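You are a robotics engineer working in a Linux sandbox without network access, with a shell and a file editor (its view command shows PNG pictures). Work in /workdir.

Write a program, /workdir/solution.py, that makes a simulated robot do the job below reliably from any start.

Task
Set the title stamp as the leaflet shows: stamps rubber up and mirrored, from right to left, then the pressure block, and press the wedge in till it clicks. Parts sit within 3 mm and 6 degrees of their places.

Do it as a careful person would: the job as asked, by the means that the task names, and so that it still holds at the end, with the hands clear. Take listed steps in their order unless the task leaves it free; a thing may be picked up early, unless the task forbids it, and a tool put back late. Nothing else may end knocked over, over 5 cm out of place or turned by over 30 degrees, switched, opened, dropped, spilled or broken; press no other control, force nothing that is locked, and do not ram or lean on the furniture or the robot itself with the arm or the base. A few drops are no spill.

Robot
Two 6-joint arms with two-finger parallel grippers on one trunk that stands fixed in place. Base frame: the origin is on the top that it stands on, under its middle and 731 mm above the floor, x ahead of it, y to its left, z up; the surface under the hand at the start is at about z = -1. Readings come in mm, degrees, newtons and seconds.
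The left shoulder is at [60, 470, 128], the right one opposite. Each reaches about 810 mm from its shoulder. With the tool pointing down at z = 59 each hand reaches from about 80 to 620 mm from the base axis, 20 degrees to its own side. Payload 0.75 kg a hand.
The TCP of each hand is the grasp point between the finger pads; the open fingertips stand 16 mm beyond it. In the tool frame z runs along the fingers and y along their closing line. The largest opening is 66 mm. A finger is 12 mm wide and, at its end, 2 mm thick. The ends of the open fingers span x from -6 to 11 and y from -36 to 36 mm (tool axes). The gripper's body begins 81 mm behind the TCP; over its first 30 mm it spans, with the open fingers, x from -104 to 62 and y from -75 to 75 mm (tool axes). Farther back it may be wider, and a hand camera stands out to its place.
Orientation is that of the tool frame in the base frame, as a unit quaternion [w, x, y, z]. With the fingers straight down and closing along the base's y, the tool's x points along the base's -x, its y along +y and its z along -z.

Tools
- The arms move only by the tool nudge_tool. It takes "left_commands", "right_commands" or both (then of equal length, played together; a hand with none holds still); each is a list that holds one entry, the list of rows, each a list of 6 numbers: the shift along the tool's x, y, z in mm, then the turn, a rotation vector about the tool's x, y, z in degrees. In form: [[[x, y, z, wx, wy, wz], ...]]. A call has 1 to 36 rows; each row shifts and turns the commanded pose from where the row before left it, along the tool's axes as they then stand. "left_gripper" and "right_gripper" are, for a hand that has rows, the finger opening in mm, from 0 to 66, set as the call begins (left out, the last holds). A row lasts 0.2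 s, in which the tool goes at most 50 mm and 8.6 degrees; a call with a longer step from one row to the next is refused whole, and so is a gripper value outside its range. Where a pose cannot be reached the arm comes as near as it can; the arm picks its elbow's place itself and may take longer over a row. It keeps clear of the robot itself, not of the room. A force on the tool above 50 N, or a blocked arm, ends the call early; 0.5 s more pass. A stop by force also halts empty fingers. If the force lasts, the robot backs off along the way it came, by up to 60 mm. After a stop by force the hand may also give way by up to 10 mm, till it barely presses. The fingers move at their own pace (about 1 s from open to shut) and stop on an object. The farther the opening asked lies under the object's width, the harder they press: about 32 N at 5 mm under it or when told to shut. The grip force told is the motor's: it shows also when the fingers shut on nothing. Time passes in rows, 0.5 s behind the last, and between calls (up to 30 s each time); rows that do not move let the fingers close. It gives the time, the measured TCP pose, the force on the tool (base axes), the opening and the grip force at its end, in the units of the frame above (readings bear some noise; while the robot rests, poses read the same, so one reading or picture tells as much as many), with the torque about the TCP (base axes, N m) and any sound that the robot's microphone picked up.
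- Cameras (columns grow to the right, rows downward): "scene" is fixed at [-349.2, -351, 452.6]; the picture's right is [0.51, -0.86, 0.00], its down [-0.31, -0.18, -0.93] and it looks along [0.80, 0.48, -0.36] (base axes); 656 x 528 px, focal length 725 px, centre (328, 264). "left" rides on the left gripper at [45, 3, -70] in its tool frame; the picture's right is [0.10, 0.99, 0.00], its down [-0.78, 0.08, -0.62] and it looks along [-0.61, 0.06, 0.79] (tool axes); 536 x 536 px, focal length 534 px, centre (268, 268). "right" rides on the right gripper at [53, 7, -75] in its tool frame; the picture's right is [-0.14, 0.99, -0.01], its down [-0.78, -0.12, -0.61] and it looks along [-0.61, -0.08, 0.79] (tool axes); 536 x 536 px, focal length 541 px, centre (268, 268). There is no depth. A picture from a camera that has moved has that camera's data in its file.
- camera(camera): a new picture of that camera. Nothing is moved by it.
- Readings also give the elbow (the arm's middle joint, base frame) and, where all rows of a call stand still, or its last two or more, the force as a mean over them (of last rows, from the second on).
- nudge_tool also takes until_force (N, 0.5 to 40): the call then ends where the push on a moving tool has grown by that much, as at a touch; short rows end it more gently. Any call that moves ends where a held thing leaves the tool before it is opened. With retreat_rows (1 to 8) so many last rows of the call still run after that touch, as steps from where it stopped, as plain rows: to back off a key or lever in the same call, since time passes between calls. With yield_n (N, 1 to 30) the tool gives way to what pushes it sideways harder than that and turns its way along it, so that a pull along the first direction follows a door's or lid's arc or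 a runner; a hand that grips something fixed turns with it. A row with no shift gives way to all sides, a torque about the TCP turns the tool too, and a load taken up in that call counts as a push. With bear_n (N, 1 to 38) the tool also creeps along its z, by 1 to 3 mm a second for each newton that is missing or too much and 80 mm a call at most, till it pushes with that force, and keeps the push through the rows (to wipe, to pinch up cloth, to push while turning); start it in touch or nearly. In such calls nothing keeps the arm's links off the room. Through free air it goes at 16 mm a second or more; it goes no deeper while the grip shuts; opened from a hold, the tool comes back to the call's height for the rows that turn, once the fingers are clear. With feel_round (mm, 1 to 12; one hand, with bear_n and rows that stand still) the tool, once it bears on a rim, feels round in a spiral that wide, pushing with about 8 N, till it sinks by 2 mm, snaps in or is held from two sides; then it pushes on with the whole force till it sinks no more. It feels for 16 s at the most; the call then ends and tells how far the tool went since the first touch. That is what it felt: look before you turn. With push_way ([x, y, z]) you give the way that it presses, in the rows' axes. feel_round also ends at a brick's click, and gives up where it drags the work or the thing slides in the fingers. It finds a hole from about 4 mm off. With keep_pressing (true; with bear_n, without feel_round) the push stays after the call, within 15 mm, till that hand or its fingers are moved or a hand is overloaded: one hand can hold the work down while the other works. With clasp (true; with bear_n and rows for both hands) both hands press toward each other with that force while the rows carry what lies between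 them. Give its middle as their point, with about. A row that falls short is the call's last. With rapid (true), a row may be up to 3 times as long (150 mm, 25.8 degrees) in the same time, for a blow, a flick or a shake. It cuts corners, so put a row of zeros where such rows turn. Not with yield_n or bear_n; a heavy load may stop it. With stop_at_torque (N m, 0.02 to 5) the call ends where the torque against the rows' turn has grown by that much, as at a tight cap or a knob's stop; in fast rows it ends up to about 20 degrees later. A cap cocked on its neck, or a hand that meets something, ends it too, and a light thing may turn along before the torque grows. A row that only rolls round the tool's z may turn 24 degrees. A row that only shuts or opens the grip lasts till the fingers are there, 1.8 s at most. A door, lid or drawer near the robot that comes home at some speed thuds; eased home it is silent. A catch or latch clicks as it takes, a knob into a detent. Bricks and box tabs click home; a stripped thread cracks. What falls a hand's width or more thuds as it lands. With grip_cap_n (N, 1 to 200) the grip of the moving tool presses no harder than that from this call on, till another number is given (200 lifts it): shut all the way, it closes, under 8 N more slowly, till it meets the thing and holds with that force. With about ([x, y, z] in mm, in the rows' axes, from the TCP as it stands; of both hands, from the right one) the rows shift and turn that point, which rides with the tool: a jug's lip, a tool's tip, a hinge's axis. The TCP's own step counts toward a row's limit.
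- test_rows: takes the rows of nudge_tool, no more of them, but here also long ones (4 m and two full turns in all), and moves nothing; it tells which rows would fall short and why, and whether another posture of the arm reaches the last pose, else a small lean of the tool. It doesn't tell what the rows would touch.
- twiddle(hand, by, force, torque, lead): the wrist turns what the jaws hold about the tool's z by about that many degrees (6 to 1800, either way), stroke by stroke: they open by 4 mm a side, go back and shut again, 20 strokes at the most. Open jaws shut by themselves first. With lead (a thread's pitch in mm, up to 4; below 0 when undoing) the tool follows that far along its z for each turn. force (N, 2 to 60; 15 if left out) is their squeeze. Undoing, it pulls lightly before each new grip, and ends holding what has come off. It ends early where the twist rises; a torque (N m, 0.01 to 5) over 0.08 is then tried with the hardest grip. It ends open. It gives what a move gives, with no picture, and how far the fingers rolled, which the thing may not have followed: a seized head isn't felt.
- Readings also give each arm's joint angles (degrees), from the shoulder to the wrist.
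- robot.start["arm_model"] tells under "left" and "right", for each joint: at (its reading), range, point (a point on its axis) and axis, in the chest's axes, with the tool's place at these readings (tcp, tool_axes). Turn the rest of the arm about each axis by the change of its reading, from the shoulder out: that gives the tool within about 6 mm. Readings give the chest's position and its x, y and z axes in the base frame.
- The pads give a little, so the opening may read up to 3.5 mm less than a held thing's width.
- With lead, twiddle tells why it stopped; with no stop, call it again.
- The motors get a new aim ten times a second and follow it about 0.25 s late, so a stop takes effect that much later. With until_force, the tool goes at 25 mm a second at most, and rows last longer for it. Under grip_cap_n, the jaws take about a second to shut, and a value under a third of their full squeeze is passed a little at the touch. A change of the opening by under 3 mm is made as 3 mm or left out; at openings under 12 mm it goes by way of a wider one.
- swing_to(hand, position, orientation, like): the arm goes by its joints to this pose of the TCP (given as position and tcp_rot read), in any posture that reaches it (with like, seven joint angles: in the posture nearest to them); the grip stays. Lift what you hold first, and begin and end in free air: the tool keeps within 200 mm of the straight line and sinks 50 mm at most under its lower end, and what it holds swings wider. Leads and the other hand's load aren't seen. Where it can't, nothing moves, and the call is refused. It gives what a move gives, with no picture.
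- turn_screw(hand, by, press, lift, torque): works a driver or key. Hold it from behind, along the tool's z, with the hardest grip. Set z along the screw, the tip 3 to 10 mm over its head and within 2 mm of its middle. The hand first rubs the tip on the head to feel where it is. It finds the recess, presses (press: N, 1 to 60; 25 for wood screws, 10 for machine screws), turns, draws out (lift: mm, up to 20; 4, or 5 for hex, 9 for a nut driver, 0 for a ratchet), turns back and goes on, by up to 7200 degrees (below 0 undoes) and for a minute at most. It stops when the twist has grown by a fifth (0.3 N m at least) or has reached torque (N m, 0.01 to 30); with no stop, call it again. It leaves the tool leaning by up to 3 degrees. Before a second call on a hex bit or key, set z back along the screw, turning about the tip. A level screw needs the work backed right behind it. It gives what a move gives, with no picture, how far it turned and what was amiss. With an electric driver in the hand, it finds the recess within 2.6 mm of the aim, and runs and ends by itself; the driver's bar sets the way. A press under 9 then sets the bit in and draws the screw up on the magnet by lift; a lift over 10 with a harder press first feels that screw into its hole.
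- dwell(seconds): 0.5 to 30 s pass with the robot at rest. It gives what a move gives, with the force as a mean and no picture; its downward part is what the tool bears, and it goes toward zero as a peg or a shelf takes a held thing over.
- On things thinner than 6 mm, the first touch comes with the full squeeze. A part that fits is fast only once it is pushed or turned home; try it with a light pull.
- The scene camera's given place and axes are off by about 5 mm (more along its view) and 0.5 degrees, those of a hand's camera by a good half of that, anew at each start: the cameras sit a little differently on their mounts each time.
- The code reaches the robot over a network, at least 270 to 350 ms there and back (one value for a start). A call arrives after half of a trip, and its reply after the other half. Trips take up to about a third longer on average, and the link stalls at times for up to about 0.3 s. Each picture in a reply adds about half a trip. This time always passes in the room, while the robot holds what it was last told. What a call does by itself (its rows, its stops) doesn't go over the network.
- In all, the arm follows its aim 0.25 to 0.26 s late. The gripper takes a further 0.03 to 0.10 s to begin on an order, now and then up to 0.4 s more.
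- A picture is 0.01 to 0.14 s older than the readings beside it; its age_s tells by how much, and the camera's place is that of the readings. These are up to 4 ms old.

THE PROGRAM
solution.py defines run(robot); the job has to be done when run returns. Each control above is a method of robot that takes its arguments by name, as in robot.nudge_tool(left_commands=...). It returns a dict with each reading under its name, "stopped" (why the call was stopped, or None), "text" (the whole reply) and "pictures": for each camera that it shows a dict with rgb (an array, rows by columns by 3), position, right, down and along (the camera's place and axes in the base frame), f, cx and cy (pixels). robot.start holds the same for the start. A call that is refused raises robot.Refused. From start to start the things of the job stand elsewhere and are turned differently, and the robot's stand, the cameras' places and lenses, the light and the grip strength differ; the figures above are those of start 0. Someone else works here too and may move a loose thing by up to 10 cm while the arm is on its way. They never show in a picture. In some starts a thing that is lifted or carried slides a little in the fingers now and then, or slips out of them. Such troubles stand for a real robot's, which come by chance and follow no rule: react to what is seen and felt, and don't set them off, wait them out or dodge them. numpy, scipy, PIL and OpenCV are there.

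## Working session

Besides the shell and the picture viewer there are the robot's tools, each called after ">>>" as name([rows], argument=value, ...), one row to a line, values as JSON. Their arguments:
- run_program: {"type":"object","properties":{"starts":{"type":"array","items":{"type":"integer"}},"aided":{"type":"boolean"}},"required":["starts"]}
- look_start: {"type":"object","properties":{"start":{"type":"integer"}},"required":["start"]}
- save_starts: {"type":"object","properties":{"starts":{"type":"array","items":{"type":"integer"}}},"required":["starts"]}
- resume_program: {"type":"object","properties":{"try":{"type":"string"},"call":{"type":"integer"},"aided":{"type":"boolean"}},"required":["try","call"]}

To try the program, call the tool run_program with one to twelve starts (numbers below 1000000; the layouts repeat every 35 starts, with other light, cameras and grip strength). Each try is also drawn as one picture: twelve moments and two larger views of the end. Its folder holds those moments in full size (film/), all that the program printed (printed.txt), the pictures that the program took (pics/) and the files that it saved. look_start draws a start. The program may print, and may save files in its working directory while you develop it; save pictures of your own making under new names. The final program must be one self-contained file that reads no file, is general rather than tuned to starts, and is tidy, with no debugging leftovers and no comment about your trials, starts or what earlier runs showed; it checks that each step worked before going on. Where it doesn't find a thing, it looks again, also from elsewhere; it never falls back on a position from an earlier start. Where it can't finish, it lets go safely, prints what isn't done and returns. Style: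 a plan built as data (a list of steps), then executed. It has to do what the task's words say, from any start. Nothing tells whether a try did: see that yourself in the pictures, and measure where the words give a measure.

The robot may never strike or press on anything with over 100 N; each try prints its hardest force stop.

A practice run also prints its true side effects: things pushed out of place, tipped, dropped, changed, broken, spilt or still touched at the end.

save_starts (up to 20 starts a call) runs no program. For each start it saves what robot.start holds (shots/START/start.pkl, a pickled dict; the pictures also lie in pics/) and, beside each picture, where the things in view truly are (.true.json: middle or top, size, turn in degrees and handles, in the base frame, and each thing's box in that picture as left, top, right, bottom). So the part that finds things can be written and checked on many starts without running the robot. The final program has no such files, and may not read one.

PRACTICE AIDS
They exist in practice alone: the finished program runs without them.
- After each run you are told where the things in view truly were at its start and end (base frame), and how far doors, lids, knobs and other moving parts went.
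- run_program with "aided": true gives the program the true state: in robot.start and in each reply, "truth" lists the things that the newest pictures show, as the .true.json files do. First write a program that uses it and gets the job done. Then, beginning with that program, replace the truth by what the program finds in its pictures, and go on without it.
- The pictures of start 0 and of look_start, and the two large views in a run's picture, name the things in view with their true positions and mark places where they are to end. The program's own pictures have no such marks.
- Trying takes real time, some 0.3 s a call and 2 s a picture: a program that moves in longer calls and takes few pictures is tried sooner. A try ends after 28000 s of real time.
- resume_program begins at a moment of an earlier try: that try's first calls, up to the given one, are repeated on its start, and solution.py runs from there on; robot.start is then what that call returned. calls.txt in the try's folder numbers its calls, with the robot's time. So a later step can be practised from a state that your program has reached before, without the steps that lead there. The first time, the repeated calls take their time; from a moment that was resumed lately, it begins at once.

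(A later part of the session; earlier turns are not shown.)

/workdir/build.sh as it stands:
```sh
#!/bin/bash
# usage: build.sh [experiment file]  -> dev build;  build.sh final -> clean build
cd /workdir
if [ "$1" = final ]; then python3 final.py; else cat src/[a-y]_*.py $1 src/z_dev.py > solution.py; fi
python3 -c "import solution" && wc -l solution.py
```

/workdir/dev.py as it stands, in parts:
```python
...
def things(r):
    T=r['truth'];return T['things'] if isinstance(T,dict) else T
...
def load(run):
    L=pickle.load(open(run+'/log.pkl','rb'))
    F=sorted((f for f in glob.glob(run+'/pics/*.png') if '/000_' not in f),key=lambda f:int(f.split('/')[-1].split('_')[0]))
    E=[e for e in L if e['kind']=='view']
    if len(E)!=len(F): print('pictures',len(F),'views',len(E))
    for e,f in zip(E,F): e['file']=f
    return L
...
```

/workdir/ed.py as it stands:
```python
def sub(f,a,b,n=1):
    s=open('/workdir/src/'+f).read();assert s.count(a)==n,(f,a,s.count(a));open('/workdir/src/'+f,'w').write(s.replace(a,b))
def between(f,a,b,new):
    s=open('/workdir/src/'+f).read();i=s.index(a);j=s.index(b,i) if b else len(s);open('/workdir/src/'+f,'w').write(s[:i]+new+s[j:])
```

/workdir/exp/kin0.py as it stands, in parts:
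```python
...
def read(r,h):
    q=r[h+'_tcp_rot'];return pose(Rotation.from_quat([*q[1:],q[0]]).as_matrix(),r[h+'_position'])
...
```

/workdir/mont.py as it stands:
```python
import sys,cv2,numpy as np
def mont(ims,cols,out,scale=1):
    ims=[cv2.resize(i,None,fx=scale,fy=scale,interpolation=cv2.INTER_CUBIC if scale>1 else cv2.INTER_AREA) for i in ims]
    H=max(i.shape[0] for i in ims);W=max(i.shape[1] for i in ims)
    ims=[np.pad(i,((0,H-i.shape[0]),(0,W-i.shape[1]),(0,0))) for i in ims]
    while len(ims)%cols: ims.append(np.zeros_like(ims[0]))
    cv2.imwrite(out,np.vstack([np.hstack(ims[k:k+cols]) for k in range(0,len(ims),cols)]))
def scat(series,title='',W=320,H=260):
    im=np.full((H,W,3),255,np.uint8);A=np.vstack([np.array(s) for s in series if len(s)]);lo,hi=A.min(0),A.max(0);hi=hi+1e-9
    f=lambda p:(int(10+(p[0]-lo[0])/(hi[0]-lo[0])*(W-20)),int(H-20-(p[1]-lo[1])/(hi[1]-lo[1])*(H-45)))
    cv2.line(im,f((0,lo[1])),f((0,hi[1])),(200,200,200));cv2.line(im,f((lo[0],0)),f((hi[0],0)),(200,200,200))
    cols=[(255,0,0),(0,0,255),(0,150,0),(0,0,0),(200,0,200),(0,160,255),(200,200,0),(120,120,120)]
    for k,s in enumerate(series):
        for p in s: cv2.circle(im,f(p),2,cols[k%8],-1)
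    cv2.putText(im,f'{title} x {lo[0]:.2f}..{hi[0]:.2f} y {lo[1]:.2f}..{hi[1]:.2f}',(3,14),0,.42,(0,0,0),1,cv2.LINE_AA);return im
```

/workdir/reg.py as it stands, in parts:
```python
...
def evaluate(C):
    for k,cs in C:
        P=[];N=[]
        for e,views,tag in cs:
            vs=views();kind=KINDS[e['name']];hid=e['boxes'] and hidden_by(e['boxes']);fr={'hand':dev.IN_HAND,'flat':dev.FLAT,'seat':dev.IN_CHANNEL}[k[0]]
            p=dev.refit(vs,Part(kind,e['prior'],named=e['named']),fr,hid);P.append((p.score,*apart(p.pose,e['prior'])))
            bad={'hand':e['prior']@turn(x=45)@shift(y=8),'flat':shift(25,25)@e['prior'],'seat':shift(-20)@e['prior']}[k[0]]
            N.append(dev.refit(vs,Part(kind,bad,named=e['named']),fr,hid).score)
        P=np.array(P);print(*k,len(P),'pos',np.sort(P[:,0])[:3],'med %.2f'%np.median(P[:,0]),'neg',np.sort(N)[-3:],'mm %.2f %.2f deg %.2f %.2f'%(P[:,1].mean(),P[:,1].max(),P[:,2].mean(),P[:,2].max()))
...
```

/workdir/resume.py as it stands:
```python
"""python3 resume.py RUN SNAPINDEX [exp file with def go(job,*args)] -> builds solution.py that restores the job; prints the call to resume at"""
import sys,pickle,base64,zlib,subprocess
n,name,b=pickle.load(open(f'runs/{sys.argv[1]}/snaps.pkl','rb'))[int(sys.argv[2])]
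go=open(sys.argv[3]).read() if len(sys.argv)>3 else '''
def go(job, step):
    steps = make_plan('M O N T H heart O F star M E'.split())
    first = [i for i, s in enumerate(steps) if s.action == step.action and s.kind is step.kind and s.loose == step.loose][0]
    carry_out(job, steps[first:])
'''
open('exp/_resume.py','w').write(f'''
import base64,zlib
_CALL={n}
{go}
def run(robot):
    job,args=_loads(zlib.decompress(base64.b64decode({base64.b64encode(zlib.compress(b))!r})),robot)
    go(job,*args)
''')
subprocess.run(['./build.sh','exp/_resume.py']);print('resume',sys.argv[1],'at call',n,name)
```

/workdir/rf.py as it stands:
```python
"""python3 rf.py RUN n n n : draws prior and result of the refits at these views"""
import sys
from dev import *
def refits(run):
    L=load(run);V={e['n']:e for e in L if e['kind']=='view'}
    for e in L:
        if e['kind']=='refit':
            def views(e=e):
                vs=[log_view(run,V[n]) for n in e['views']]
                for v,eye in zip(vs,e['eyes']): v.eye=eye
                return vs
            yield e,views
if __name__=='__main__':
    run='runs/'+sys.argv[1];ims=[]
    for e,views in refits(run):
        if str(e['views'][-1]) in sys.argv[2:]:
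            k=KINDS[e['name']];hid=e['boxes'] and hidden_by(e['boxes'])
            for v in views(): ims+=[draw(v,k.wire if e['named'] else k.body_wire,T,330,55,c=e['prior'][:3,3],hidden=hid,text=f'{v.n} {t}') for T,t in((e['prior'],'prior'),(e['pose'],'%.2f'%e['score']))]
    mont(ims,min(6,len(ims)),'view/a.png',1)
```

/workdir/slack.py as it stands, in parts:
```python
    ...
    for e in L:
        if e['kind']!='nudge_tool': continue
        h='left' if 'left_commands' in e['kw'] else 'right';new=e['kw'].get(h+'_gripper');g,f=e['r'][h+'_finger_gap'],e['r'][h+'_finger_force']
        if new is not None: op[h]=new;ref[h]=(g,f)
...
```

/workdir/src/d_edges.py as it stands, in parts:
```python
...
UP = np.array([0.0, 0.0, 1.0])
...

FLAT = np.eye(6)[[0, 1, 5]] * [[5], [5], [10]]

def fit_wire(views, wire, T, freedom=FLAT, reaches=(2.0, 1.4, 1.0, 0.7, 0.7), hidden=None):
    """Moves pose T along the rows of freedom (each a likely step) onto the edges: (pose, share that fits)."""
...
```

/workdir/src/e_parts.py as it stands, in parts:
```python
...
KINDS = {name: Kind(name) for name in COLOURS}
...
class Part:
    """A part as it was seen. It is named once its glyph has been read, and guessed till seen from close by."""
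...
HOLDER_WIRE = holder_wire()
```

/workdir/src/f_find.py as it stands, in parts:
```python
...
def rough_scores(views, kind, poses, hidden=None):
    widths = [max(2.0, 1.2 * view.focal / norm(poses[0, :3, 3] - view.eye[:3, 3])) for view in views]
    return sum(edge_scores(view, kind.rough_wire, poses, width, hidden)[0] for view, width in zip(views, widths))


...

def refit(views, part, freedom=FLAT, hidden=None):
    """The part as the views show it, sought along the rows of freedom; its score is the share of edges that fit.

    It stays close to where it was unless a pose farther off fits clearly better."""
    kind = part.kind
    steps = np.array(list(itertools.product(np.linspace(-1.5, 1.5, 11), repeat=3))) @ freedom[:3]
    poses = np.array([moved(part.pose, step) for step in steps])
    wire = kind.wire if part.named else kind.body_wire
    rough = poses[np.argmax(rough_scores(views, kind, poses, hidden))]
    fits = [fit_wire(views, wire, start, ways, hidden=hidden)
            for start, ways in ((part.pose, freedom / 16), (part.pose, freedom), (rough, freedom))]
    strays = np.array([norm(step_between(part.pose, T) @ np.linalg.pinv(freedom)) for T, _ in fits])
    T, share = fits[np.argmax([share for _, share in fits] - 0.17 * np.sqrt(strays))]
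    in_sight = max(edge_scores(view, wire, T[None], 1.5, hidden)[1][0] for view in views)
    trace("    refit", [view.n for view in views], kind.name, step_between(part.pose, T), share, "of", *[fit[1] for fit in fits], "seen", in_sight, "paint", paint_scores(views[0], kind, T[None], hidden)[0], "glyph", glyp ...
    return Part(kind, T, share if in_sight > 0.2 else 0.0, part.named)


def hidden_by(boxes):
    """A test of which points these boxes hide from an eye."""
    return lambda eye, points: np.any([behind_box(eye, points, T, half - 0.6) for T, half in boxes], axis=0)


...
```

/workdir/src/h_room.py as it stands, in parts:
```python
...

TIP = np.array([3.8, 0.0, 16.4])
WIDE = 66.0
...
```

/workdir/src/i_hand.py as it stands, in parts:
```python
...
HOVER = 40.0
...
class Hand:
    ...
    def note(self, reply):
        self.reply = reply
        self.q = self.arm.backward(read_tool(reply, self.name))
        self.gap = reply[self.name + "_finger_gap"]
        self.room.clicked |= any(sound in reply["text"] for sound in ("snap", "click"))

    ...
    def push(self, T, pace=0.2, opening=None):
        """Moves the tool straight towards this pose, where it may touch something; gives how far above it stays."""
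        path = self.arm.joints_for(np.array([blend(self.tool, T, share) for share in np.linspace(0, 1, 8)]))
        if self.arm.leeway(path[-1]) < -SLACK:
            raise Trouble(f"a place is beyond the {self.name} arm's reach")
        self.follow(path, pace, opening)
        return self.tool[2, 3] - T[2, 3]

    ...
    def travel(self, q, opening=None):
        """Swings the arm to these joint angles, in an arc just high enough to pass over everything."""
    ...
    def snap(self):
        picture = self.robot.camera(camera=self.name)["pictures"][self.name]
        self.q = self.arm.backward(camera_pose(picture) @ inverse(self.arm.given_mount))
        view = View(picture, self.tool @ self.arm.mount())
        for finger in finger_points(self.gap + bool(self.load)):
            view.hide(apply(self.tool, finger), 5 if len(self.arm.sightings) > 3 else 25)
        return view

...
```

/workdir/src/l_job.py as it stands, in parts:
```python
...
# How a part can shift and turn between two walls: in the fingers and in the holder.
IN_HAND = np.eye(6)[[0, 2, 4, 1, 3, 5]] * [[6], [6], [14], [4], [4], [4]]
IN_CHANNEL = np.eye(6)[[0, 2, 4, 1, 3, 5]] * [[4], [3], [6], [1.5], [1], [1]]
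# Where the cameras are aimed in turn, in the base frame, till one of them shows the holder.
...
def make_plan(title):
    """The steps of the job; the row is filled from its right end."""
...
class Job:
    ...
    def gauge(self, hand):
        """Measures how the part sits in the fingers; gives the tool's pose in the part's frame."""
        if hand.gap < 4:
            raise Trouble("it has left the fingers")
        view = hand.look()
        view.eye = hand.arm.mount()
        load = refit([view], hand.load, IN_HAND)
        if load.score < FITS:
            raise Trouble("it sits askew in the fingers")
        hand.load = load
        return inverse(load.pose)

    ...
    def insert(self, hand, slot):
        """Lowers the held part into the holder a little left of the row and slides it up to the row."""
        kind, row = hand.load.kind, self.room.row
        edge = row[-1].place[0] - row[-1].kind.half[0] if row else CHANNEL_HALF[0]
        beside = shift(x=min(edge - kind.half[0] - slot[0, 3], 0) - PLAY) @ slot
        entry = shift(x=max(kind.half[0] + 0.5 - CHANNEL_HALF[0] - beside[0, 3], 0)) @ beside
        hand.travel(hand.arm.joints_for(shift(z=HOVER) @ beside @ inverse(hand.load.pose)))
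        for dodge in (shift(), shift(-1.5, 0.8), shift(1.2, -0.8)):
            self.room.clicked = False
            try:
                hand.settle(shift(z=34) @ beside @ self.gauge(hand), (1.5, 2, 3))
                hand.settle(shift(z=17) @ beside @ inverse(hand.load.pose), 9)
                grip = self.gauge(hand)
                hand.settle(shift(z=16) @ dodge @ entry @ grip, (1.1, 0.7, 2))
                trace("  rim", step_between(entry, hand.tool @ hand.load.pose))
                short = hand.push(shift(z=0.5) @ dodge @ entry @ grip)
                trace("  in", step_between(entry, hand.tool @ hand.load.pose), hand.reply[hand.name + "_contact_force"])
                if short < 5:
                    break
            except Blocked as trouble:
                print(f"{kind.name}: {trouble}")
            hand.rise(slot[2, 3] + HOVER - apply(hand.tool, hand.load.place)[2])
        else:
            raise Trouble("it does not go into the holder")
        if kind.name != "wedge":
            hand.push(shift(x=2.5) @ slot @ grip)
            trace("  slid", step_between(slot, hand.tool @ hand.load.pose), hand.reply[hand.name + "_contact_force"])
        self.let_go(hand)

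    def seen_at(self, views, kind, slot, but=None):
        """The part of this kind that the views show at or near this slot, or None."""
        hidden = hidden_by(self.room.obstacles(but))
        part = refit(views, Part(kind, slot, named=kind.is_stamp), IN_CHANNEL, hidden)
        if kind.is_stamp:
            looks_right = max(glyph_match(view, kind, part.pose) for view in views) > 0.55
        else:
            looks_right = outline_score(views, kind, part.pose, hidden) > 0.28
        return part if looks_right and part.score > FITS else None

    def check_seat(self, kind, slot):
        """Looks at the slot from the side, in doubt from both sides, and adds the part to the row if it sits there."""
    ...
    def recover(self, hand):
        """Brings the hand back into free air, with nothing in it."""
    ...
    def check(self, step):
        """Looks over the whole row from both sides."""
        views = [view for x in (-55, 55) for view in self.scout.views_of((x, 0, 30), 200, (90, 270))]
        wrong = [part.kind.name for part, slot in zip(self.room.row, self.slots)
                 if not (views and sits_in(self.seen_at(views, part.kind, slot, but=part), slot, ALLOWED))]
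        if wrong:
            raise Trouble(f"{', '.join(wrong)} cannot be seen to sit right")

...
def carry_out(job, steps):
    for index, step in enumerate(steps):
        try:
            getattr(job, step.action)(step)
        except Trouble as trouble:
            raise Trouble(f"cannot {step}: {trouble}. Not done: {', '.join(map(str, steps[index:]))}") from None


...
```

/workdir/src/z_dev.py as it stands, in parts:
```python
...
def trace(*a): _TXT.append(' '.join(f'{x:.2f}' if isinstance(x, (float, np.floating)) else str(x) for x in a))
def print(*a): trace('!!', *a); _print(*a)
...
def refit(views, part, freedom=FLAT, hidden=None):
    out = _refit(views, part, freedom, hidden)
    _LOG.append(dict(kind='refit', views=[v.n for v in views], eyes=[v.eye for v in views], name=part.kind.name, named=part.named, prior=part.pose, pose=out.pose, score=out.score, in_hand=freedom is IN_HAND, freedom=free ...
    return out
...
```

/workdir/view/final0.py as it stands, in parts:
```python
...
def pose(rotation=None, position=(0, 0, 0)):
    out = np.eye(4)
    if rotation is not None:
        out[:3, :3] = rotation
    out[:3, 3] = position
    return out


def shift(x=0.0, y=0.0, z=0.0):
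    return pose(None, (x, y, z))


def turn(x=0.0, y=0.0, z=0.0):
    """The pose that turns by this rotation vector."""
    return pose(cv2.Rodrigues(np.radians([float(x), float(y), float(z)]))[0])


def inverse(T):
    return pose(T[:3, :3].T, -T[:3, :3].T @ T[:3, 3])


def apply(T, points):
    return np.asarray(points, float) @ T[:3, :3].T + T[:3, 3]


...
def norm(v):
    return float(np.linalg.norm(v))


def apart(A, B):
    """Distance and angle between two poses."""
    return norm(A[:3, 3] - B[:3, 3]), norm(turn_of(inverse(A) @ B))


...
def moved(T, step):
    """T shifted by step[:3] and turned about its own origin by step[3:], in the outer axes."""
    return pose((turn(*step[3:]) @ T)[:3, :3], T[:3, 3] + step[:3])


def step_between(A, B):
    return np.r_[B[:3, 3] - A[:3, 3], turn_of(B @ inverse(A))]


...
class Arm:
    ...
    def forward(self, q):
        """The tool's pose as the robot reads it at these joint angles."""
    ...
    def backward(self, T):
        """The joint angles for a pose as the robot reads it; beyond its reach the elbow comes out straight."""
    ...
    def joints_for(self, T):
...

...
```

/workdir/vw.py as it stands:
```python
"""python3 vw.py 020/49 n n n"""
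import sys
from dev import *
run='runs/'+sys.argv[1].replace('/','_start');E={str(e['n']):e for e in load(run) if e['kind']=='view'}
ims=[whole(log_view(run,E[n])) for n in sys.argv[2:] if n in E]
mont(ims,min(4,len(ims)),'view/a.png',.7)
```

```bash
cd /workdir && cat > e1.py <<'E'
from ed import *
between('src/f_find.py','def refit(views','    in_sight = max(','''def turning_about(pivot, place, freedom):
    """The rows of freedom of a part at this place, with its turns made about the pivot."""
    return freedom + np.pad(np.cross(np.radians(freedom[:, 3:]), place - pivot), ((0, 0), (0, 3)))


def refit(views, part, freedom=FLAT, hidden=None):
    """The part as the views show it, sought along the rows of freedom; its score is the share of edges that fit.

    It stays close to where it was unless a pose farther off fits clearly better."""
    kind = part.kind
    steps = np.array(list(itertools.product(np.linspace(-1.5, 1.5, 11), repeat=3))) @ freedom[:3]
    bands = np.array_split([moved(part.pose, step) for step in steps], 5)
    starts = [part.pose] + [poses[np.argmax(rough_scores(views, kind, poses, hidden))] for poses in bands]
    wire = kind.wire if part.named else kind.body_wire
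    fits = [fit_wire(views, wire, start, freedom, hidden=hidden) for start in starts]
    fits.append(fit_wire(views, wire, part.pose, freedom / 16, hidden=hidden))
    strays = np.array([norm(step_between(part.pose, T) @ np.linalg.pinv(freedom)) for T, _ in fits])
    T, share = fits[np.argmax([share for _, share in fits] - 0.14 * strays)]
''')
sub('src/d_edges.py','FLAT = np.eye(6)[[0, 1, 5]] * [[5], [5], [10]]','FLAT = np.eye(6)[[5, 0, 1]] * [[10], [5], [5]]')
sub('src/l_job.py','IN_HAND = np.eye(6)[[0, 2, 4, 1, 3, 5]] * [[6], [6], [14], [4], [4], [4]]','IN_HAND = np.eye(6)[[4, 0, 2, 1, 3, 5]] * [[10], [2], [2], [1.5], [3], [3]]')
sub('src/l_job.py','IN_CHANNEL = np.eye(6)[[0, 2, 4, 1, 3, 5]] * [[4], [3], [6], [1.5], [1], [1]]','IN_CHANNEL = np.eye(6)[[4, 0, 2, 1, 3, 5]] * [[10], [4], [3], [1.5], [1], [1]]')
sub('src/l_job.py','refit([view], hand.load, IN_HAND)','refit([view], hand.load, turning_about(PADS, hand.load.place, IN_HAND))')
sub('src/l_job.py','''        part = refit(views, Part(kind, slot, named=kind.is_stamp), IN_CHANNEL, hidden)
''','''        freedom = turning_about(apply(slot, -kind.half * UP), slot[:3, 3], IN_CHANNEL)
        part = refit(views, Part(kind, slot, named=kind.is_stamp), freedom, hidden)
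''')
sub('src/h_room.py','TIP = np.array([3.8, 0.0, 16.4])','TIP, PADS = np.array([3.8, 0.0, 16.4]), np.array([3.8, 0.0, 13.4])')
sub('src/z_dev.py','in_hand=freedom is IN_HAND','in_hand=len(freedom) == 6 and freedom[5, 5] == IN_HAND[5, 5]')
sub('src/l_job.py','''                short = hand.push(shift(z=0.5) @ dodge @ entry @ grip)
''','''                hand.push(shift(z=0.5) @ dodge @ entry @ grip)
''')
sub('src/l_job.py','if short < 5:','if apart(entry, hand.tool @ hand.load.pose)[0] < 6:')
sub('src/l_job.py','''        if kind.name != "wedge":
            hand.push(shift(x=2.5) @ slot @ grip)
            trace(''','''        hand.push(shift(x=2.5) @ slot @ grip)
        trace(''')
E
cat ed.py; python3 e1.py; grep -h "^  in \[" runs/0{18,19,20,21}_start*/trace.txt | python3 -c "
import sys,re,numpy as np
A=np.array([[float(x) for x in re.search(r'\[(.*?)\]',l)[1].split()] for l in sys.stdin]);n=np.linalg.norm(A[:,:3],axis=1);print(len(A));print(A[np.argsort(-n)[:25],:3].round(1).tolist())"; sed -n '/^def refit/,/^def hidden_by/p' src/f_find.py
```

```text
def sub(f,a,b,n=1):
    s=open('/workdir/src/'+f).read();assert s.count(a)==n,(f,a,s.count(a));open('/workdir/src/'+f,'w').write(s.replace(a,b))
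def between(f,a,b,new):
    s=open('/workdir/src/'+f).read();i=s.index(a);j=s.index(b,i) if b else len(s);open('/workdir/src/'+f,'w').write(s[:i]+new+s[j:])
406
[[8.0, 1.7, 16.0], [-8.1, 6.5, 4.5], [1.8, 0.3, 6.2], [1.5, 0.8, 5.2], [0.4, -0.2, 5.2], [1.6, 0.9, 4.6], [-0.6, 0.8, 4.0], [1.2, 0.8, 3.7], [1.2, 0.4, 3.8], [1.8, 0.4, 3.4], [0.3, 0.1, 3.7], [1.0, -0.8, 3.4], [1.2, 0.4, 3.4], [1.6, 0.0, 3.2], [-1.4, 0.1, 3.2], [0.8, 0.4, 3.2], [0.7, 0.4, 3.3], [-1.2, 0.2, 3.0], [0.1, -0.2, 3.1], [1.1, -0.5, 2.8], [0.5, -0.0, 3.0], [-1.0, 1.0, 2.7], [0.6, 0.5, 3.0], [0.8, 0.1, 2.9], [1.4, -0.1, 2.7]]
def refit(views, part, freedom=FLAT, hidden=None):
    """The part as the views show it, sought along the rows of freedom; its score is the share of edges that fit.

    It stays close to where it was unless a pose farther off fits clearly better."""
    kind = part.kind
    steps = np.array(list(itertools.product(np.linspace(-1.5, 1.5, 11), repeat=3))) @ freedom[:3]
    poses = np.array([moved(part.pose, step) for step in steps])
    wire = kind.wire if part.named else kind.body_wire
    rough = poses[np.argmax(rough_scores(views, kind, poses, hidden))]
    fits = [fit_wire(views, wire, start, ways, hidden=hidden)
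            for start, ways in ((part.pose, freedom / 16), (part.pose, freedom), (rough, freedom))]
    strays = np.array([norm(step_between(part.pose, T) @ np.linalg.pinv(freedom)) for T, _ in fits])
    T, share = fits[np.argmax([share for _, share in fits] - 0.17 * np.sqrt(strays))]
    in_sight = max(edge_scores(view, wire, T[None], 1.5, hidden)[1][0] for view in views)
    trace("    refit", [view.n for view in views], kind.name, step_between(part.pose, T), share, "of", *[fit[1] for fit in fits], "seen", in_sight, "paint", paint_scores(views[0], kind, T[None], hidden)[0], "glyph", glyph_match(views[0], kind, T) if part.named else "-")
    return Part(kind, T, share if in_sight > 0.2 else 0.0, part.named)


def hidden_by(boxes):Traceback (most recent call last):
  File "/workdir/e1.py", line 2, in <module>
    between('src/f_find.py','def refit(views','    in_sight = max(','''def turning_about(pivot, place, freedom):
    ~~~~~~~^^^^^^^^^^^^^^^^^^^^^^^^^^^^^^^^^^^^^^^^^^^^^^^^^^^^^^^^^^^^^^^^^^^^^^^^^^^^^^^^^^^^^^^^^^^^^^^^^^^^^
        """The rows of freedom of a part at this place, with its turns made about the pivot."""
        ^^^^^^^^^^^^^^^^^^^^^^^^^^^^^^^^^^^^^^^^^^^^^^^^^^^^^^^^^^^^^^^^^^^^^^^^^^^^^^^^^^^^^^^
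    ...<15 lines>...
        T, share = fits[np.argmax([share for _, share in fits] - 0.14 * strays)]
        ^^^^^^^^^^^^^^^^^^^^^^^^^^^^^^^^^^^^^^^^^^^^^^^^^^^^^^^^^^^^^^^^^^^^^^^^
    ''')
    ^^^^
  File "/workdir/ed.py", line 4, in between
    s=open('/workdir/src/'+f).read();i=s.index(a);j=s.index(b,i) if b else len(s);open('/workdir/src/'+f,'w').write(s[:i]+new+s[j:])
      ~~~~^^^^^^^^^^^^^^^^^^^
FileNotFoundError: [Errno 2] No such file or directory: '/workdir/src/src/f_find.py'
```

```bash
cd /workdir && sed -i "s#'src/#'#" e1.py && python3 e1.py && cat > e1.py <<'E'
from ed import *
between('f_find.py','    bands = np.array_split(','    wire = kind.wire if','''    poses = np.array([moved(part.pose, step) for step in steps])
    rough = rough_scores(views, kind, poses, hidden)
    starts = [part.pose] + [poses[band[np.argmax(rough[band])]] for band in np.array_split(range(len(poses)), 5)]
''')
E
python3 e1.py && cat > t30.py <<'E'
from rf import *
import dev
for r in ['runs/021_start41']:
  for e,views in refits(r):
    if e['name']=='wedge' and e['views'][0] in (386,389,397,409):
        kind=KINDS['wedge'];P=Part(kind,e['prior'])
        fr=turning_about(PADS,P.place,IN_HAND) if e['in_hand'] else turning_about(apply(P.pose,-kind.half*UP),P.place,IN_CHANNEL)
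        p=refit(views(),P,fr,e['boxes'] and hidden_by(e['boxes']));print(e['views'],step_between(P.pose,p.pose),p.score)
E
python3 t30.py; sed -i "s/fr={'hand':dev.IN_HAND,'flat':dev.FLAT,'seat':dev.IN_CHANNEL}/fr={'hand':turning_about(PADS,e['prior'][:3,3],IN_HAND),'flat':dev.FLAT,'seat':turning_about(apply(e['prior'],-kind.half*UP),e['prior'][:3,3],IN_CHANNEL)}/" reg.py; python3 reg.py now
```

```text
[386] [-0.57  0.02 -0.11 -0.5  -5.55  0.28] 0.9564626273656519
[389] [-0.46 -0.02 -0.57  0.06 -5.63  0.17] 0.9048231610684913
[397] [ -2.69   1.17   0.58  -0.04 -19.19  -0.36] 0.77631900111432
[397, 399, 401] [ -2.5    0.92   0.17   0.2  -19.25  -0.36] 0.7716818248140145
[409] [ 0.78 -0.46 -1.14  1.7   0.4   0.45] 0.5623387625408928
flat block 21 pos [0.79 0.8  0.81] med 0.85 neg [0.17 0.21 0.24] mm 0.18 0.37 deg 0.19 0.69
flat stamp 42 pos [0.69 0.71 0.74] med 0.86 neg [0.11 0.13 0.13] mm 0.30 1.01 deg 0.67 2.79
flat wedge 21 pos [0.7  0.72 0.72] med 0.86 neg [0.29 0.37 0.39] mm 0.31 0.95 deg 0.33 1.68
hand block 21 pos [0.71 0.72 0.8 ] med 0.88 neg [0.26 0.27 0.59] mm 0.21 0.79 deg 0.44 2.58
hand stamp 42 pos [0.56 0.64 0.67] med 0.81 neg [0.29 0.3  0.33] mm 0.39 2.09 deg 0.60 3.74
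hand wedge 21 pos [0.74 0.8  0.84] med 0.93 neg [0.41 0.44 0.53] mm 0.52 2.53 deg 1.69 11.41
seat block 15 pos [0.76 0.76 0.78] med 0.85 neg [0.53 0.57 0.6 ] mm 0.72 1.59 deg 0.38 1.51
seat stamp 42 pos [0.64 0.68 0.68] med 0.79 neg [0.37 0.39 0.42] mm 0.95 2.61 deg 0.70 3.54
seat wedge 14 pos [0.71 0.72 0.73] med 0.83 neg [0.41 0.49 0.52] mm 1.64 2.27 deg 0.43 1.22
```

```bash
cd /workdir && cat > exp/r2.py <<'E'
def go(job, hand, slot):
    def tr(tag):
        hand.snap(); T = hand.robot.truth; T = T['things'] if isinstance(T, dict) else T
        print(tag, [(t['centre'], t['tilt'], t['yaw']) for t in T if 'wedge' in t['name']])
    steps = make_plan('M O N T H heart O F star M E'.split())
    gauge = job.gauge
    hand.travel(hand.arm.joints_for(shift(z=HOVER) @ slot @ inverse(hand.load.pose))); gauge(hand); tr('gauged')
    hand.load.pose = shift(*PADS) @ turn(y=ANGLE) @ shift(*-PADS) @ hand.load.pose
    job.gauge = lambda h: inverse(h.load.pose)
    lg = job.let_go
    def let_go(h): tr('before'); lg(h); tr('after')
    job.let_go = let_go
    try:
        Job.insert.__closure__[0].cell_contents(job, hand, slot)
        del job.gauge, job.let_go
        job.check_seat(KINDS['wedge'], slot)
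        carry_out(job, steps[-2:])
    except Trouble as t:
        job.__dict__.pop('gauge', 0); job.__dict__.pop('let_go', 0)
        print('T', t); job.recover(hand); carry_out(job, steps[-3:])
    print('done')
ANGLE = 16
E
python3 resume.py 021_start41 25 exp/r2.py
```

```text
1780 solution.py
resume 021_start41 at call 384 insert
```

>>> resume_program(try="021_start41", call=384, aided=true)

```text
start 41: the program ran to its end; ended at 943 s after 61 calls; force stops 0; side effects: none; picture: runs/023_start41/film.png
truly, at the start (base frame, mm): letter stamp middle [351.0, 236.0, 25.0], turned 28.0 degrees; letter stamp middle [277.0, -249.0, 25.0], turned -108.0 degrees; letter stamp middle [257.0, 137.0, 25.0], turned -57.0 degrees; letter stamp middle [349.0, -309.0, 25.0], turned -23.0 degrees; heart stamp middle [233.0, -209.0, 25.0], turned -128.0 degrees; letter stamp middle [353.0, 201.0, 25.0], turned 126.0 degrees; letter stamp middle [210.0, -269.0, 25.0], turned 10.0 degrees; star stamp middle [385.0, 45.0, 25.0], turned 176.0 degrees; letter stamp middle [317.0, -195.0, 25.0], turned -27.0 degrees; letter stamp middle [281.0, 264.0, 25.0], turned -37.0 degrees; pressure block middle [448.0, 20.0, 23.0], turned 105.0 degrees; locking wedge middle [452.0, -169.0, 15.0], turned 24.0 degrees; spare peg middle [354.0, -221.0, 25.0], turned -102.0 degrees; stamp holder middle [305.0, 18.0, 21.0], turned -89.0 degrees; setting board middle [335.0, 19.0, 6.0], turned -89.0 degrees; title stamp leaflet middle [605.0, 23.0, 125.0], turned -89.0 degrees
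truly, at the end (base frame, mm): letter stamp middle [304.0, 77.0, 35.0], turned -89.0 degrees; letter stamp middle [306.0, -67.0, 35.0], turned -89.0 degrees; letter stamp middle [307.0, -49.0, 35.0], turned -89.0 degrees; letter stamp middle [306.0, -31.0, 35.0], turned -89.0 degrees; letter stamp middle [306.0, -13.0, 35.0], turned 91.0 degrees; heart stamp middle [305.0, 5.0, 35.0], turned -89.0 degrees; letter stamp middle [305.0, 23.0, 35.0], turned 91.0 degrees; letter stamp middle [304.0, 41.0, 35.0], turned -89.0 degrees; star stamp middle [304.0, 59.0, 35.0], turned -89.0 degrees; letter stamp middle [307.0, -85.0, 35.0], turned -89.0 degrees; letter stamp middle [304.0, 95.0, 35.0], turned -89.0 degrees; pressure block middle [304.0, 111.0, 33.0], turned 91.0 degrees; locking wedge middle [303.0, 124.0, 37.0], turned 90.0 degrees; stamp holder middle [305.0, 18.0, 21.0], turned -89.0 degrees; setting board middle [335.0, 19.0, 6.0], turned -89.0 degrees; title stamp leaflet middle [605.0, 23.0, 125.0], turned -89.0 degrees
gauged [([305.0, 124.0, 75.0], 0, 91.0)]
wedge: the left hand is held up on its way down
wedge: the left hand is held up on its way down
before [([304.0, 121.0, 37.0], 16, 91.0)]
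after [([304.0, 124.0, 38.0], 0, 90.0)]
done
cpu 17 calls 445
```

```bash
cd /workdir && sed -i 's/^ANGLE = .*/ANGLE = -16/' exp/r2.py && python3 resume.py 021_start41 25 exp/r2.py; grep -v "^SNAP" runs/023_start41/trace.txt | cut -c1-150
```

```text
1780 solution.py
resume 021_start41 at call 384 insert
    refit [386] wedge [-0.02  0.02  0.   -0.02  0.03  0.02] 0.95 of 0.90 0.95 0.93 0.92 0.92 0.89 0.95 seen 0.62 paint 0.96 glyph -
!! gauged [([305.0, 124.0, 75.0], 0, 91.0)]
!! wedge: the left hand is held up on its way down
!! wedge: the left hand is held up on its way down
  rim [ 0.62  0.94 15.66  0.27  0.11  0.27]
  in [ 0.66 -0.16 -0.94 -0.18  0.24  0.23] [0.0, 3.9, 4.0]
  slid [ 0.69  0.13 -0.83 -0.23  0.2   0.3 ] [-3.3, 5.8, 1.9]
!! before [([304.0, 121.0, 37.0], 16, 91.0)]
!! after [([304.0, 124.0, 38.0], 0, 90.0)]
    refit [417] wedge [-0.39  0.66  1.39  0.28  0.25 -0.71] 0.81 of 0.80 0.42 0.64 0.81 0.64 0.66 0.66 seen 0.69 paint 0.76 glyph -
  press 0.00 [0.78 1.18 0.83] [0.3, -0.3, 2.5]
  press 2.00 [-0.37  0.68 -0.82] [1.9, 0.2, 3.4]
  press 4.00 [ 0.08  0.7  -1.05] [0.8, -3.9, 10.4]
  press 6.00 [-1.2   0.71 -1.  ] [-1.3, 1.8, 10.2]
  press 8.00 [-0.79  0.51 -1.1 ] [0.8, 1.3, 12.2]
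  press 10.00 [-0.06  0.22 -1.33] [-0.1, 0.2, 14.3]
  press 12.00 [-0.39  0.25 -1.51] [-0.9, 0.5, 17.9]
  press 14.00 [-0.15  0.22 -1.53] [1.9, -2.0, 19.7]
CALL 434 ['heard: snap']
  press 16.00 [-0.22  0.2  -2.29] [0.4, 0.3, 20.0]
    refit [437, 439, 442, 445] M [ 0.17 -0.04  0.06  0.01  0.23  0.  ] 0.84 of 0.85 0.48 0.85 0.83 0.83 0.44 0.84 seen 0.74 paint 0.50 glyph 0.00
    refit [437, 439, 442, 445] O [ 0.1  -0.06  0.06  0.01  0.12 -0.  ] 0.81 of 0.84 0.85 0.48 0.77 0.82 0.52 0.81 seen 0.78 paint 0.50 glyph 0.00
    refit [437, 439, 442, 445] N [ 0.23  0.38  0.16 -0.19 -0.06  0.04] 0.84 of 0.84 0.57 0.30 0.41 0.32 0.47 0.74 seen 0.67 paint 0.50 glyph 0.00
    refit [437, 439, 442, 445] T [ 0.18  0.01  0.02 -0.    0.22  0.  ] 0.82 of 0.82 0.41 0.45 0.73 0.49 0.42 0.82 seen 0.62 paint 0.50 glyph 0.00
    refit [437, 439, 442, 445] H [ 0.19  0.37  0.09 -0.13  0.18  0.26] 0.86 of 0.86 0.55 0.71 0.71 0.65 0.66 0.78 seen 0.64 paint 0.74 glyph 0.00
    refit [437, 439, 442, 445] heart [ 0.19 -0.29  0.1   0.15  0.08  0.11] 0.88 of 0.88 0.46 0.69 0.65 0.57 0.55 0.85 seen 0.63 paint 0.89 glyph 0.91
    refit [437, 439, 442, 445] O [ 0.04  0.21  0.11 -0.11  0.54 -0.04] 0.86 of 0.84 0.74 0.86 0.65 0.40 0.69 0.83 seen 0.66 paint 0.89 glyph 0.92
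    refit [437, 439, 442, 445] F [ 0.19 -0.24  0.03  0.25 -0.25  0.07] 0.85 of 0.85 0.79 0.73 0.59 0.84 0.67 0.79 seen 0.62 paint 0.78 glyph 0.93
    refit [437, 439, 442, 445] star [ 0.05 -0.02  0.07  0.    0.09  0.  ] 0.88 of 0.88 0.34 0.88 0.64 0.67 0.36 0.88 seen 0.64 paint 0.73 glyph 0.91
    refit [437, 439, 442, 445] M [ 0.08  0.    0.06 -0.    0.04  0.  ] 0.80 of 0.80 0.46 0.52 0.64 0.42 0.42 0.80 seen 0.83 paint 0.90 glyph 0.93
    refit [437, 439, 442, 445] E [ 0.11 -0.42  0.   -0.37 -0.18  0.23] 0.84 of 0.84 0.72 0.80 0.84 0.81 0.75 0.73 seen 0.79 paint 0.91 glyph 0.87
    refit [437, 439, 442, 445] block [ 0.07 -0.   -0.05  0.    0.1   0.  ] 0.86 of 0.86 0.37 0.87 0.78 0.79 0.79 0.86 seen 0.53 paint 0.97 glyph -
    refit [437, 439, 442, 445] wedge [-1.11  0.01  0.05  0.11  1.45 -0.3 ] 0.69 of 0.59 0.49 0.51 0.69 0.68 0.61 0.60 seen 0.77 paint 0.87 glyph -
!! done
!! cpu 17 calls 445
```

>>> resume_program(try="021_start41", call=384, aided=true)

```text
start 41: the program ran to its end; ended at 912 s after 45 calls; force stops 0; side effects: none; picture: runs/024_start41/film.png
truly, at the start (base frame, mm): letter stamp middle [351.0, 236.0, 25.0], turned 28.0 degrees; letter stamp middle [277.0, -249.0, 25.0], turned -108.0 degrees; letter stamp middle [257.0, 137.0, 25.0], turned -57.0 degrees; letter stamp middle [349.0, -309.0, 25.0], turned -23.0 degrees; heart stamp middle [233.0, -209.0, 25.0], turned -128.0 degrees; letter stamp middle [353.0, 201.0, 25.0], turned 126.0 degrees; letter stamp middle [210.0, -269.0, 25.0], turned 10.0 degrees; star stamp middle [385.0, 45.0, 25.0], turned 176.0 degrees; letter stamp middle [317.0, -195.0, 25.0], turned -27.0 degrees; letter stamp middle [281.0, 264.0, 25.0], turned -37.0 degrees;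 pressure block middle [448.0, 20.0, 23.0], turned 105.0 degrees; locking wedge middle [452.0, -169.0, 15.0], turned 24.0 degrees; spare peg middle [354.0, -221.0, 25.0], turned -102.0 degrees; stamp holder middle [305.0, 18.0, 21.0], turned -89.0 degrees; setting board middle [335.0, 19.0, 6.0], turned -89.0 degrees; title stamp leaflet middle [605.0, 23.0, 125.0], turned -89.0 degrees
truly, at the end (base frame, mm): letter stamp middle [304.0, 79.0, 35.0], turned -89.0 degrees; letter stamp middle [306.0, -65.0, 35.0], turned -89.0 degrees; letter stamp middle [306.0, -47.0, 35.0], turned -89.0 degrees; letter stamp middle [306.0, -29.0, 35.0], turned -89.0 degrees; letter stamp middle [306.0, -11.0, 35.0], turned 91.0 degrees; heart stamp middle [305.0, 7.0, 35.0], turned -89.0 degrees; letter stamp middle [305.0, 25.0, 35.0], turned 91.0 degrees; letter stamp middle [305.0, 43.0, 35.0], turned -89.0 degrees; star stamp middle [305.0, 61.0, 35.0], turned -89.0 degrees; letter stamp middle [306.0, -83.0, 35.0], turned -89.0 degrees; letter stamp middle [305.0, 97.0, 35.0], turned -89.0 degrees; pressure block middle [304.0, 113.0, 33.0], turned 91.0 degrees; locking wedge middle [304.0, 125.0, 37.0], turned 91.0 degrees; stamp holder middle [305.0, 19.0, 21.0], turned -89.0 degrees; setting board middle [335.0, 19.0, 6.0], turned -89.0 degrees; title stamp leaflet middle [605.0, 23.0, 125.0], turned -89.0 degrees
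gauged [([305.0, 124.0, 75.0], 2, 90.0)]
before [([304.0, 122.0, 38.0], 17, 91.0)]
after [([304.0, 125.0, 38.0], 0, 91.0)]
done
cpu 17 calls 429
```

```bash
cd /workdir && cat > e1.py <<'E'
from dev import *
L=[e for e in pickle.load(open('runs/021_start41/log.pkl','rb')) if e['kind']=='nudge_tool' and 384<e['n']<=395]
T=np.eye(4)
for e in L:
    print(e['n'],{k:(len(v[0]) if isinstance(v,list) else v) for k,v in e['kw'].items()})
    for r in e['kw']['left_commands'][0]: T=T@pose(turn(*r[3:])[:3,:3],r[:3])
open('exp/r3.py','w').write(f'''
def go(job, hand, slot):
    hand.command = hand.arm.backward(hand.arm.forward(hand.command) @ np.array({T.tolist()})); hand.load = None; hand.opening = 28.
    hand.note(hand.robot.start); hand.lag.way = np.zeros(6)
    steps = make_plan('M O N T H heart O F star M E'.split())
    try: job.check_seat(KINDS['wedge'], slot); carry_out(job, steps[-2:])
    except Trouble as t: print('T', t); carry_out(job, steps[-3:])
    print('done')
''')
from ed import *
sub('l_job.py','''        wrong = [part.kind.name for part, slot in zip(self.room.row, self.slots)
''','''        holder = fit_wire(views, HOLDER_WIRE, np.eye(4), FLAT / 4, hidden=hidden_by([part.box for part in self.room.row]))[0]
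        trace("holder at", step_between(np.eye(4), holder))
        wrong = [part.kind.name for part, slot in zip(self.room.row, holder @ self.slots)
''')
E
python3 e1.py;  python3 resume.py 021_start41 25 exp/r3.py
```

```text
385 {'left_commands': 22}
387 {'left_commands': 5}
388 {'left_commands': 6}
390 {'left_commands': 7}
391 {'left_commands': 5}
392 {'left_commands': 5}
393 {'left_commands': 7}
394 {'left_commands': 3, 'left_gripper': 29.1}
395 {'left_commands': 7}
1768 solution.py
resume 021_start41 at call 384 insert
```

>>> resume_program(try="021_start41", call=395)

```text
start 41: the program ran to its end; ended at 908 s after 30 calls; force stops 0; side effects: none; picture: runs/025_start41/film.png
truly, at the start (base frame, mm): letter stamp middle [351.0, 236.0, 25.0], turned 28.0 degrees; letter stamp middle [277.0, -249.0, 25.0], turned -108.0 degrees; letter stamp middle [257.0, 137.0, 25.0], turned -57.0 degrees; letter stamp middle [349.0, -309.0, 25.0], turned -23.0 degrees; heart stamp middle [233.0, -209.0, 25.0], turned -128.0 degrees; letter stamp middle [353.0, 201.0, 25.0], turned 126.0 degrees; letter stamp middle [210.0, -269.0, 25.0], turned 10.0 degrees; star stamp middle [385.0, 45.0, 25.0], turned 176.0 degrees; letter stamp middle [317.0, -195.0, 25.0], turned -27.0 degrees; letter stamp middle [281.0, 264.0, 25.0], turned -37.0 degrees; pressure block middle [448.0, 20.0, 23.0], turned 105.0 degrees; locking wedge middle [452.0, -169.0, 15.0], turned 24.0 degrees; spare peg middle [354.0, -221.0, 25.0], turned -102.0 degrees; stamp holder middle [305.0, 18.0, 21.0], turned -89.0 degrees; setting board middle [335.0, 19.0, 6.0], turned -89.0 degrees; title stamp leaflet middle [605.0, 23.0, 125.0], turned -89.0 degrees
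truly, at the end (base frame, mm): letter stamp middle [305.0, 78.0, 35.0], turned -89.0 degrees; letter stamp middle [306.0, -66.0, 35.0], turned -89.0 degrees; letter stamp middle [306.0, -48.0, 35.0], turned -89.0 degrees; letter stamp middle [306.0, -30.0, 35.0], turned -89.0 degrees; letter stamp middle [306.0, -12.0, 35.0], turned 91.0 degrees; heart stamp middle [305.0, 6.0, 35.0], turned -89.0 degrees; letter stamp middle [306.0, 24.0, 35.0], turned 91.0 degrees; letter stamp middle [305.0, 42.0, 35.0], turned -89.0 degrees; star stamp middle [305.0, 60.0, 35.0], turned -89.0 degrees; letter stamp middle [307.0, -84.0, 35.0], turned -89.0 degrees; letter stamp middle [304.0, 96.0, 35.0], turned -89.0 degrees; pressure block middle [304.0, 112.0, 33.0], turned 91.0 degrees; locking wedge middle [304.0, 125.0, 37.0], turned 90.0 degrees; stamp holder middle [305.0, 19.0, 21.0], turned -89.0 degrees; setting board middle [335.0, 19.0, 6.0], turned -89.0 degrees; title stamp leaflet middle [605.0, 23.0, 125.0], turned -89.0 degrees
done
cpu 18 calls 414
```

```bash
cd /workdir && cat > t31.py <<'E'
from dev import *
import sys
for r in sys.argv[1:]:
    last=None
    for e in pickle.load(open(f'runs/{r}/log.pkl','rb')):
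        if e['kind']=='view' and e['truth']:
            s=[(t['name'][-6:],t['centre'],t['tilt']) for t in things(e) if t['name'] in('stamp holder','locking wedge','pressure block')]
            if s!=last: print(r,e['n'],s)
            last=s
E
python3 t31.py 023_start41 024_start41; grep -v "^SNAP" runs/024_start41/trace.txt | cut -c1-150 | head -18; grep -h holder runs/025*/trace.txt;  python3 vw.py 024/41 397 400 402
```

```text
023_start41 386 [(' block', [304.0, 112.0, 33.0], 0), (' wedge', [305.0, 124.0, 75.0], 0), ('holder', [305.0, 18.0, 21.0], 0)]
023_start41 412 [(' block', [304.0, 107.0, 34.0], 3), (' wedge', [304.0, 121.0, 37.0], 16), ('holder', [305.0, 18.0, 21.0], 0)]
023_start41 415 [(' block', [304.0, 111.0, 33.0], 0), (' wedge', [304.0, 124.0, 38.0], 0), ('holder', [305.0, 18.0, 21.0], 0)]
023_start41 437 [(' block', [304.0, 111.0, 33.0], 0), (' wedge', [303.0, 124.0, 37.0], 0), ('holder', [305.0, 18.0, 21.0], 0)]
024_start41 386 [(' block', [304.0, 112.0, 33.0], 0), (' wedge', [305.0, 124.0, 75.0], 2), ('holder', [305.0, 18.0, 21.0], 0)]
024_start41 399 [(' block', [305.0, 107.0, 33.0], 2), (' wedge', [304.0, 122.0, 38.0], 17), ('holder', [305.0, 18.0, 21.0], 0)]
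024_start41 402 [(' block', [304.0, 113.0, 33.0], 0), (' wedge', [304.0, 125.0, 38.0], 0), ('holder', [305.0, 19.0, 21.0], 0)]
024_start41 421 [(' block', [304.0, 113.0, 33.0], 0), (' wedge', [304.0, 125.0, 37.0], 0), ('holder', [305.0, 19.0, 21.0], 0)]
    refit [386] wedge [-0.04  0.01 -0.3  -0.48 -3.91  0.4 ] 0.95 of 0.89 0.94 0.95 0.90 0.90 0.92 0.72 seen 0.62 paint 0.97 glyph -
!! gauged [([305.0, 124.0, 75.0], 2, 90.0)]
  rim [ 0.23 -0.68 15.69  0.05  0.11 -0.32]
  in [ 3.53  0.08  4.09  0.   -0.79 -0.02] [-0.2, -0.4, 4.6]
  slid [ 3.16  0.12  2.3   0.32 -0.23  0.16] [-3.1, 3.5, 3.3]
!! before [([304.0, 122.0, 38.0], 17, 91.0)]
!! after [([304.0, 125.0, 38.0], 0, 91.0)]
    refit [404] wedge [-1.37  0.33  0.79  0.11  0.34 -0.5 ] 0.84 of 0.84 0.40 0.84 0.84 0.58 0.84 0.67 seen 0.66 paint 0.84 glyph -
  press 0.00 [0.87 0.17 1.34] [-0.1, -0.8, 2.7]
  press 2.00 [ 0.21 -0.25 -0.18] [1.0, -1.8, 6.0]
  press 4.00 [ 0.23 -0.25 -0.28] [-0.7, -0.9, 5.6]
  press 6.00 [-0.11 -0.23 -0.46] [0.2, -0.3, 9.6]
  press 8.00 [-0.11 -0.23 -0.46] [1.5, -1.4, 11.6]
  press 10.00 [-0.21 -0.23 -0.66] [-0.9, -0.2, 14.8]
  press 12.00 [-0.08 -0.16 -0.68] [0.3, -2.1, 16.6]
  press 14.00 [ 0.36 -0.09 -1.11] [-0.1, -0.9, 20.4]
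  press 16.00 [ 0.56 -0.19 -1.11] [1.1, -1.8, 20.6]
CALL 418 ['heard: snap']
holder at [-0.59  0.35  0.    0.    0.   -0.15]
pictures 10 views 9
```

```bash
cd /workdir && python3 - <<'E'
s=open('exp/r2.py').read()
s=s.replace("    job.let_go = let_go\n","""    job.let_go = let_go
    push = hand.push
    hand.push = lambda T, *a: 0 if hand.load and 'gauge' in job.__dict__ and (T @ hand.load.pose)[0, 3] > slot[0, 3] + 2 else push(shift(x=-2.5 * bool(hand.load and 'gauge' in job.__dict__ and (T @ hand.load.pose)[2, 3] < 30)) @ T, *a)
""").replace("ANGLE = -16","ANGLE = -17")
open('exp/r4.py','w').write(s)
E
python3 resume.py 021_start41 25 exp/r4.py
```

```text
1784 solution.py
resume 021_start41 at call 384 insert
```

>>> resume_program(try="021_start41", call=384, aided=true)

```text
start 41: the program crashed; ended at 875 s after 26 calls; force stops 0; side effects: none; picture: runs/026_start41/film.png
truly, at the start (base frame, mm): letter stamp middle [351.0, 236.0, 25.0], turned 28.0 degrees; letter stamp middle [277.0, -249.0, 25.0], turned -108.0 degrees; letter stamp middle [257.0, 137.0, 25.0], turned -57.0 degrees; letter stamp middle [349.0, -309.0, 25.0], turned -23.0 degrees; heart stamp middle [233.0, -209.0, 25.0], turned -128.0 degrees; letter stamp middle [353.0, 201.0, 25.0], turned 126.0 degrees; letter stamp middle [210.0, -269.0, 25.0], turned 10.0 degrees; star stamp middle [385.0, 45.0, 25.0], turned 176.0 degrees; letter stamp middle [317.0, -195.0, 25.0], turned -27.0 degrees; letter stamp middle [281.0, 264.0, 25.0], turned -37.0 degrees; pressure block middle [448.0, 20.0, 23.0], turned 105.0 degrees; locking wedge middle [452.0, -169.0, 15.0], turned 24.0 degrees; spare peg middle [354.0, -221.0, 25.0], turned -102.0 degrees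; stamp holder middle [305.0, 18.0, 21.0], turned -89.0 degrees; setting board middle [335.0, 19.0, 6.0], turned -89.0 degrees; title stamp leaflet middle [605.0, 23.0, 125.0], turned -89.0 degrees
truly, at the end (base frame, mm): letter stamp middle [304.0, 78.0, 35.0], turned -89.0 degrees; letter stamp middle [306.0, -67.0, 35.0], turned -89.0 degrees; letter stamp middle [306.0, -49.0, 35.0], turned -89.0 degrees; letter stamp middle [305.0, -31.0, 35.0], turned -89.0 degrees; letter stamp middle [305.0, -12.0, 35.0], turned 91.0 degrees; heart stamp middle [305.0, 6.0, 35.0], turned -89.0 degrees; letter stamp middle [305.0, 24.0, 35.0], turned 91.0 degrees; letter stamp middle [305.0, 42.0, 35.0], turned -89.0 degrees; star stamp middle [304.0, 60.0, 35.0], turned -89.0 degrees; letter stamp middle [306.0, -85.0, 35.0], turned -89.0 degrees; letter stamp middle [304.0, 97.0, 35.0], turned -89.0 degrees; pressure block middle [303.0, 118.0, 33.0], turned 92.0 degrees; locking wedge middle [451.0, 176.0, 15.0], turned -151.0 degrees; setting board middle [335.0, 19.0, 6.0], turned -89.0 degrees; stamp holder middle [305.0, 18.0, 21.0], turned -89.0 degrees; title stamp leaflet middle [605.0, 23.0, 125.0], turned -89.0 degrees
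gauged [([305.0, 124.0, 75.0], 0, 91.0)]
T it does not go into the holder
cpu 0 calls 410
Traceback (most recent call last):
  File "solution.py", line 1711, in go
    Job.insert.__closure__[0].cell_contents(job, hand, slot)
    ~~~~~~~~~~~~~~~~~~~~~~~~~~~~~~~~~~~~~~~^^^^^^^^^^^^^^^^^
  File "solution.py", line 1556, in insert
    raise Trouble("it does not go into the holder")
<run_path>.Trouble: it does not go into the holder

During handling of the above exception, another exception occurred:

Traceback (most recent call last):
  File "solution.py", line 1780, in run
    try: _run(rec)
         ~~~~^^^^^
  File "solution.py", line 1723, in run
    go(job,*args)
    ~~^^^^^^^^^^^
  File "solution.py", line 1717, in go
    print('T', t); job.recover(hand); carry_out(job, steps[-3:])
                                      ~~~~~~~~~^^^^^^^^^^^^^^^^^
  File "solution.py", line 1680, in carry_out
    getattr(job, step.action)(step)
    ~~~~~~~~~~~~~~~~~~~~~~~~~^^^^^^
  File "solution.py", line 1757, in g
    _SNAPS.append((self.hands[0].robot.n, name, _dumps((self, a)))); trace('SNAP', len(_SNAPS) - 1, _SNAPS[-1][0], name)
                                                ~~~~~~^^^^^^^^^^^
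  File "solution.py", line 1749, in _dumps
    b = _io.BytesIO(); _P(b, 1).dump(o) if 0 else _P(b).dump(o); return b.getvalue()
                                                  ~~~~~~~~~~^^^
AttributeError: Can't get local object 'go.<locals>.<lambda>'
```

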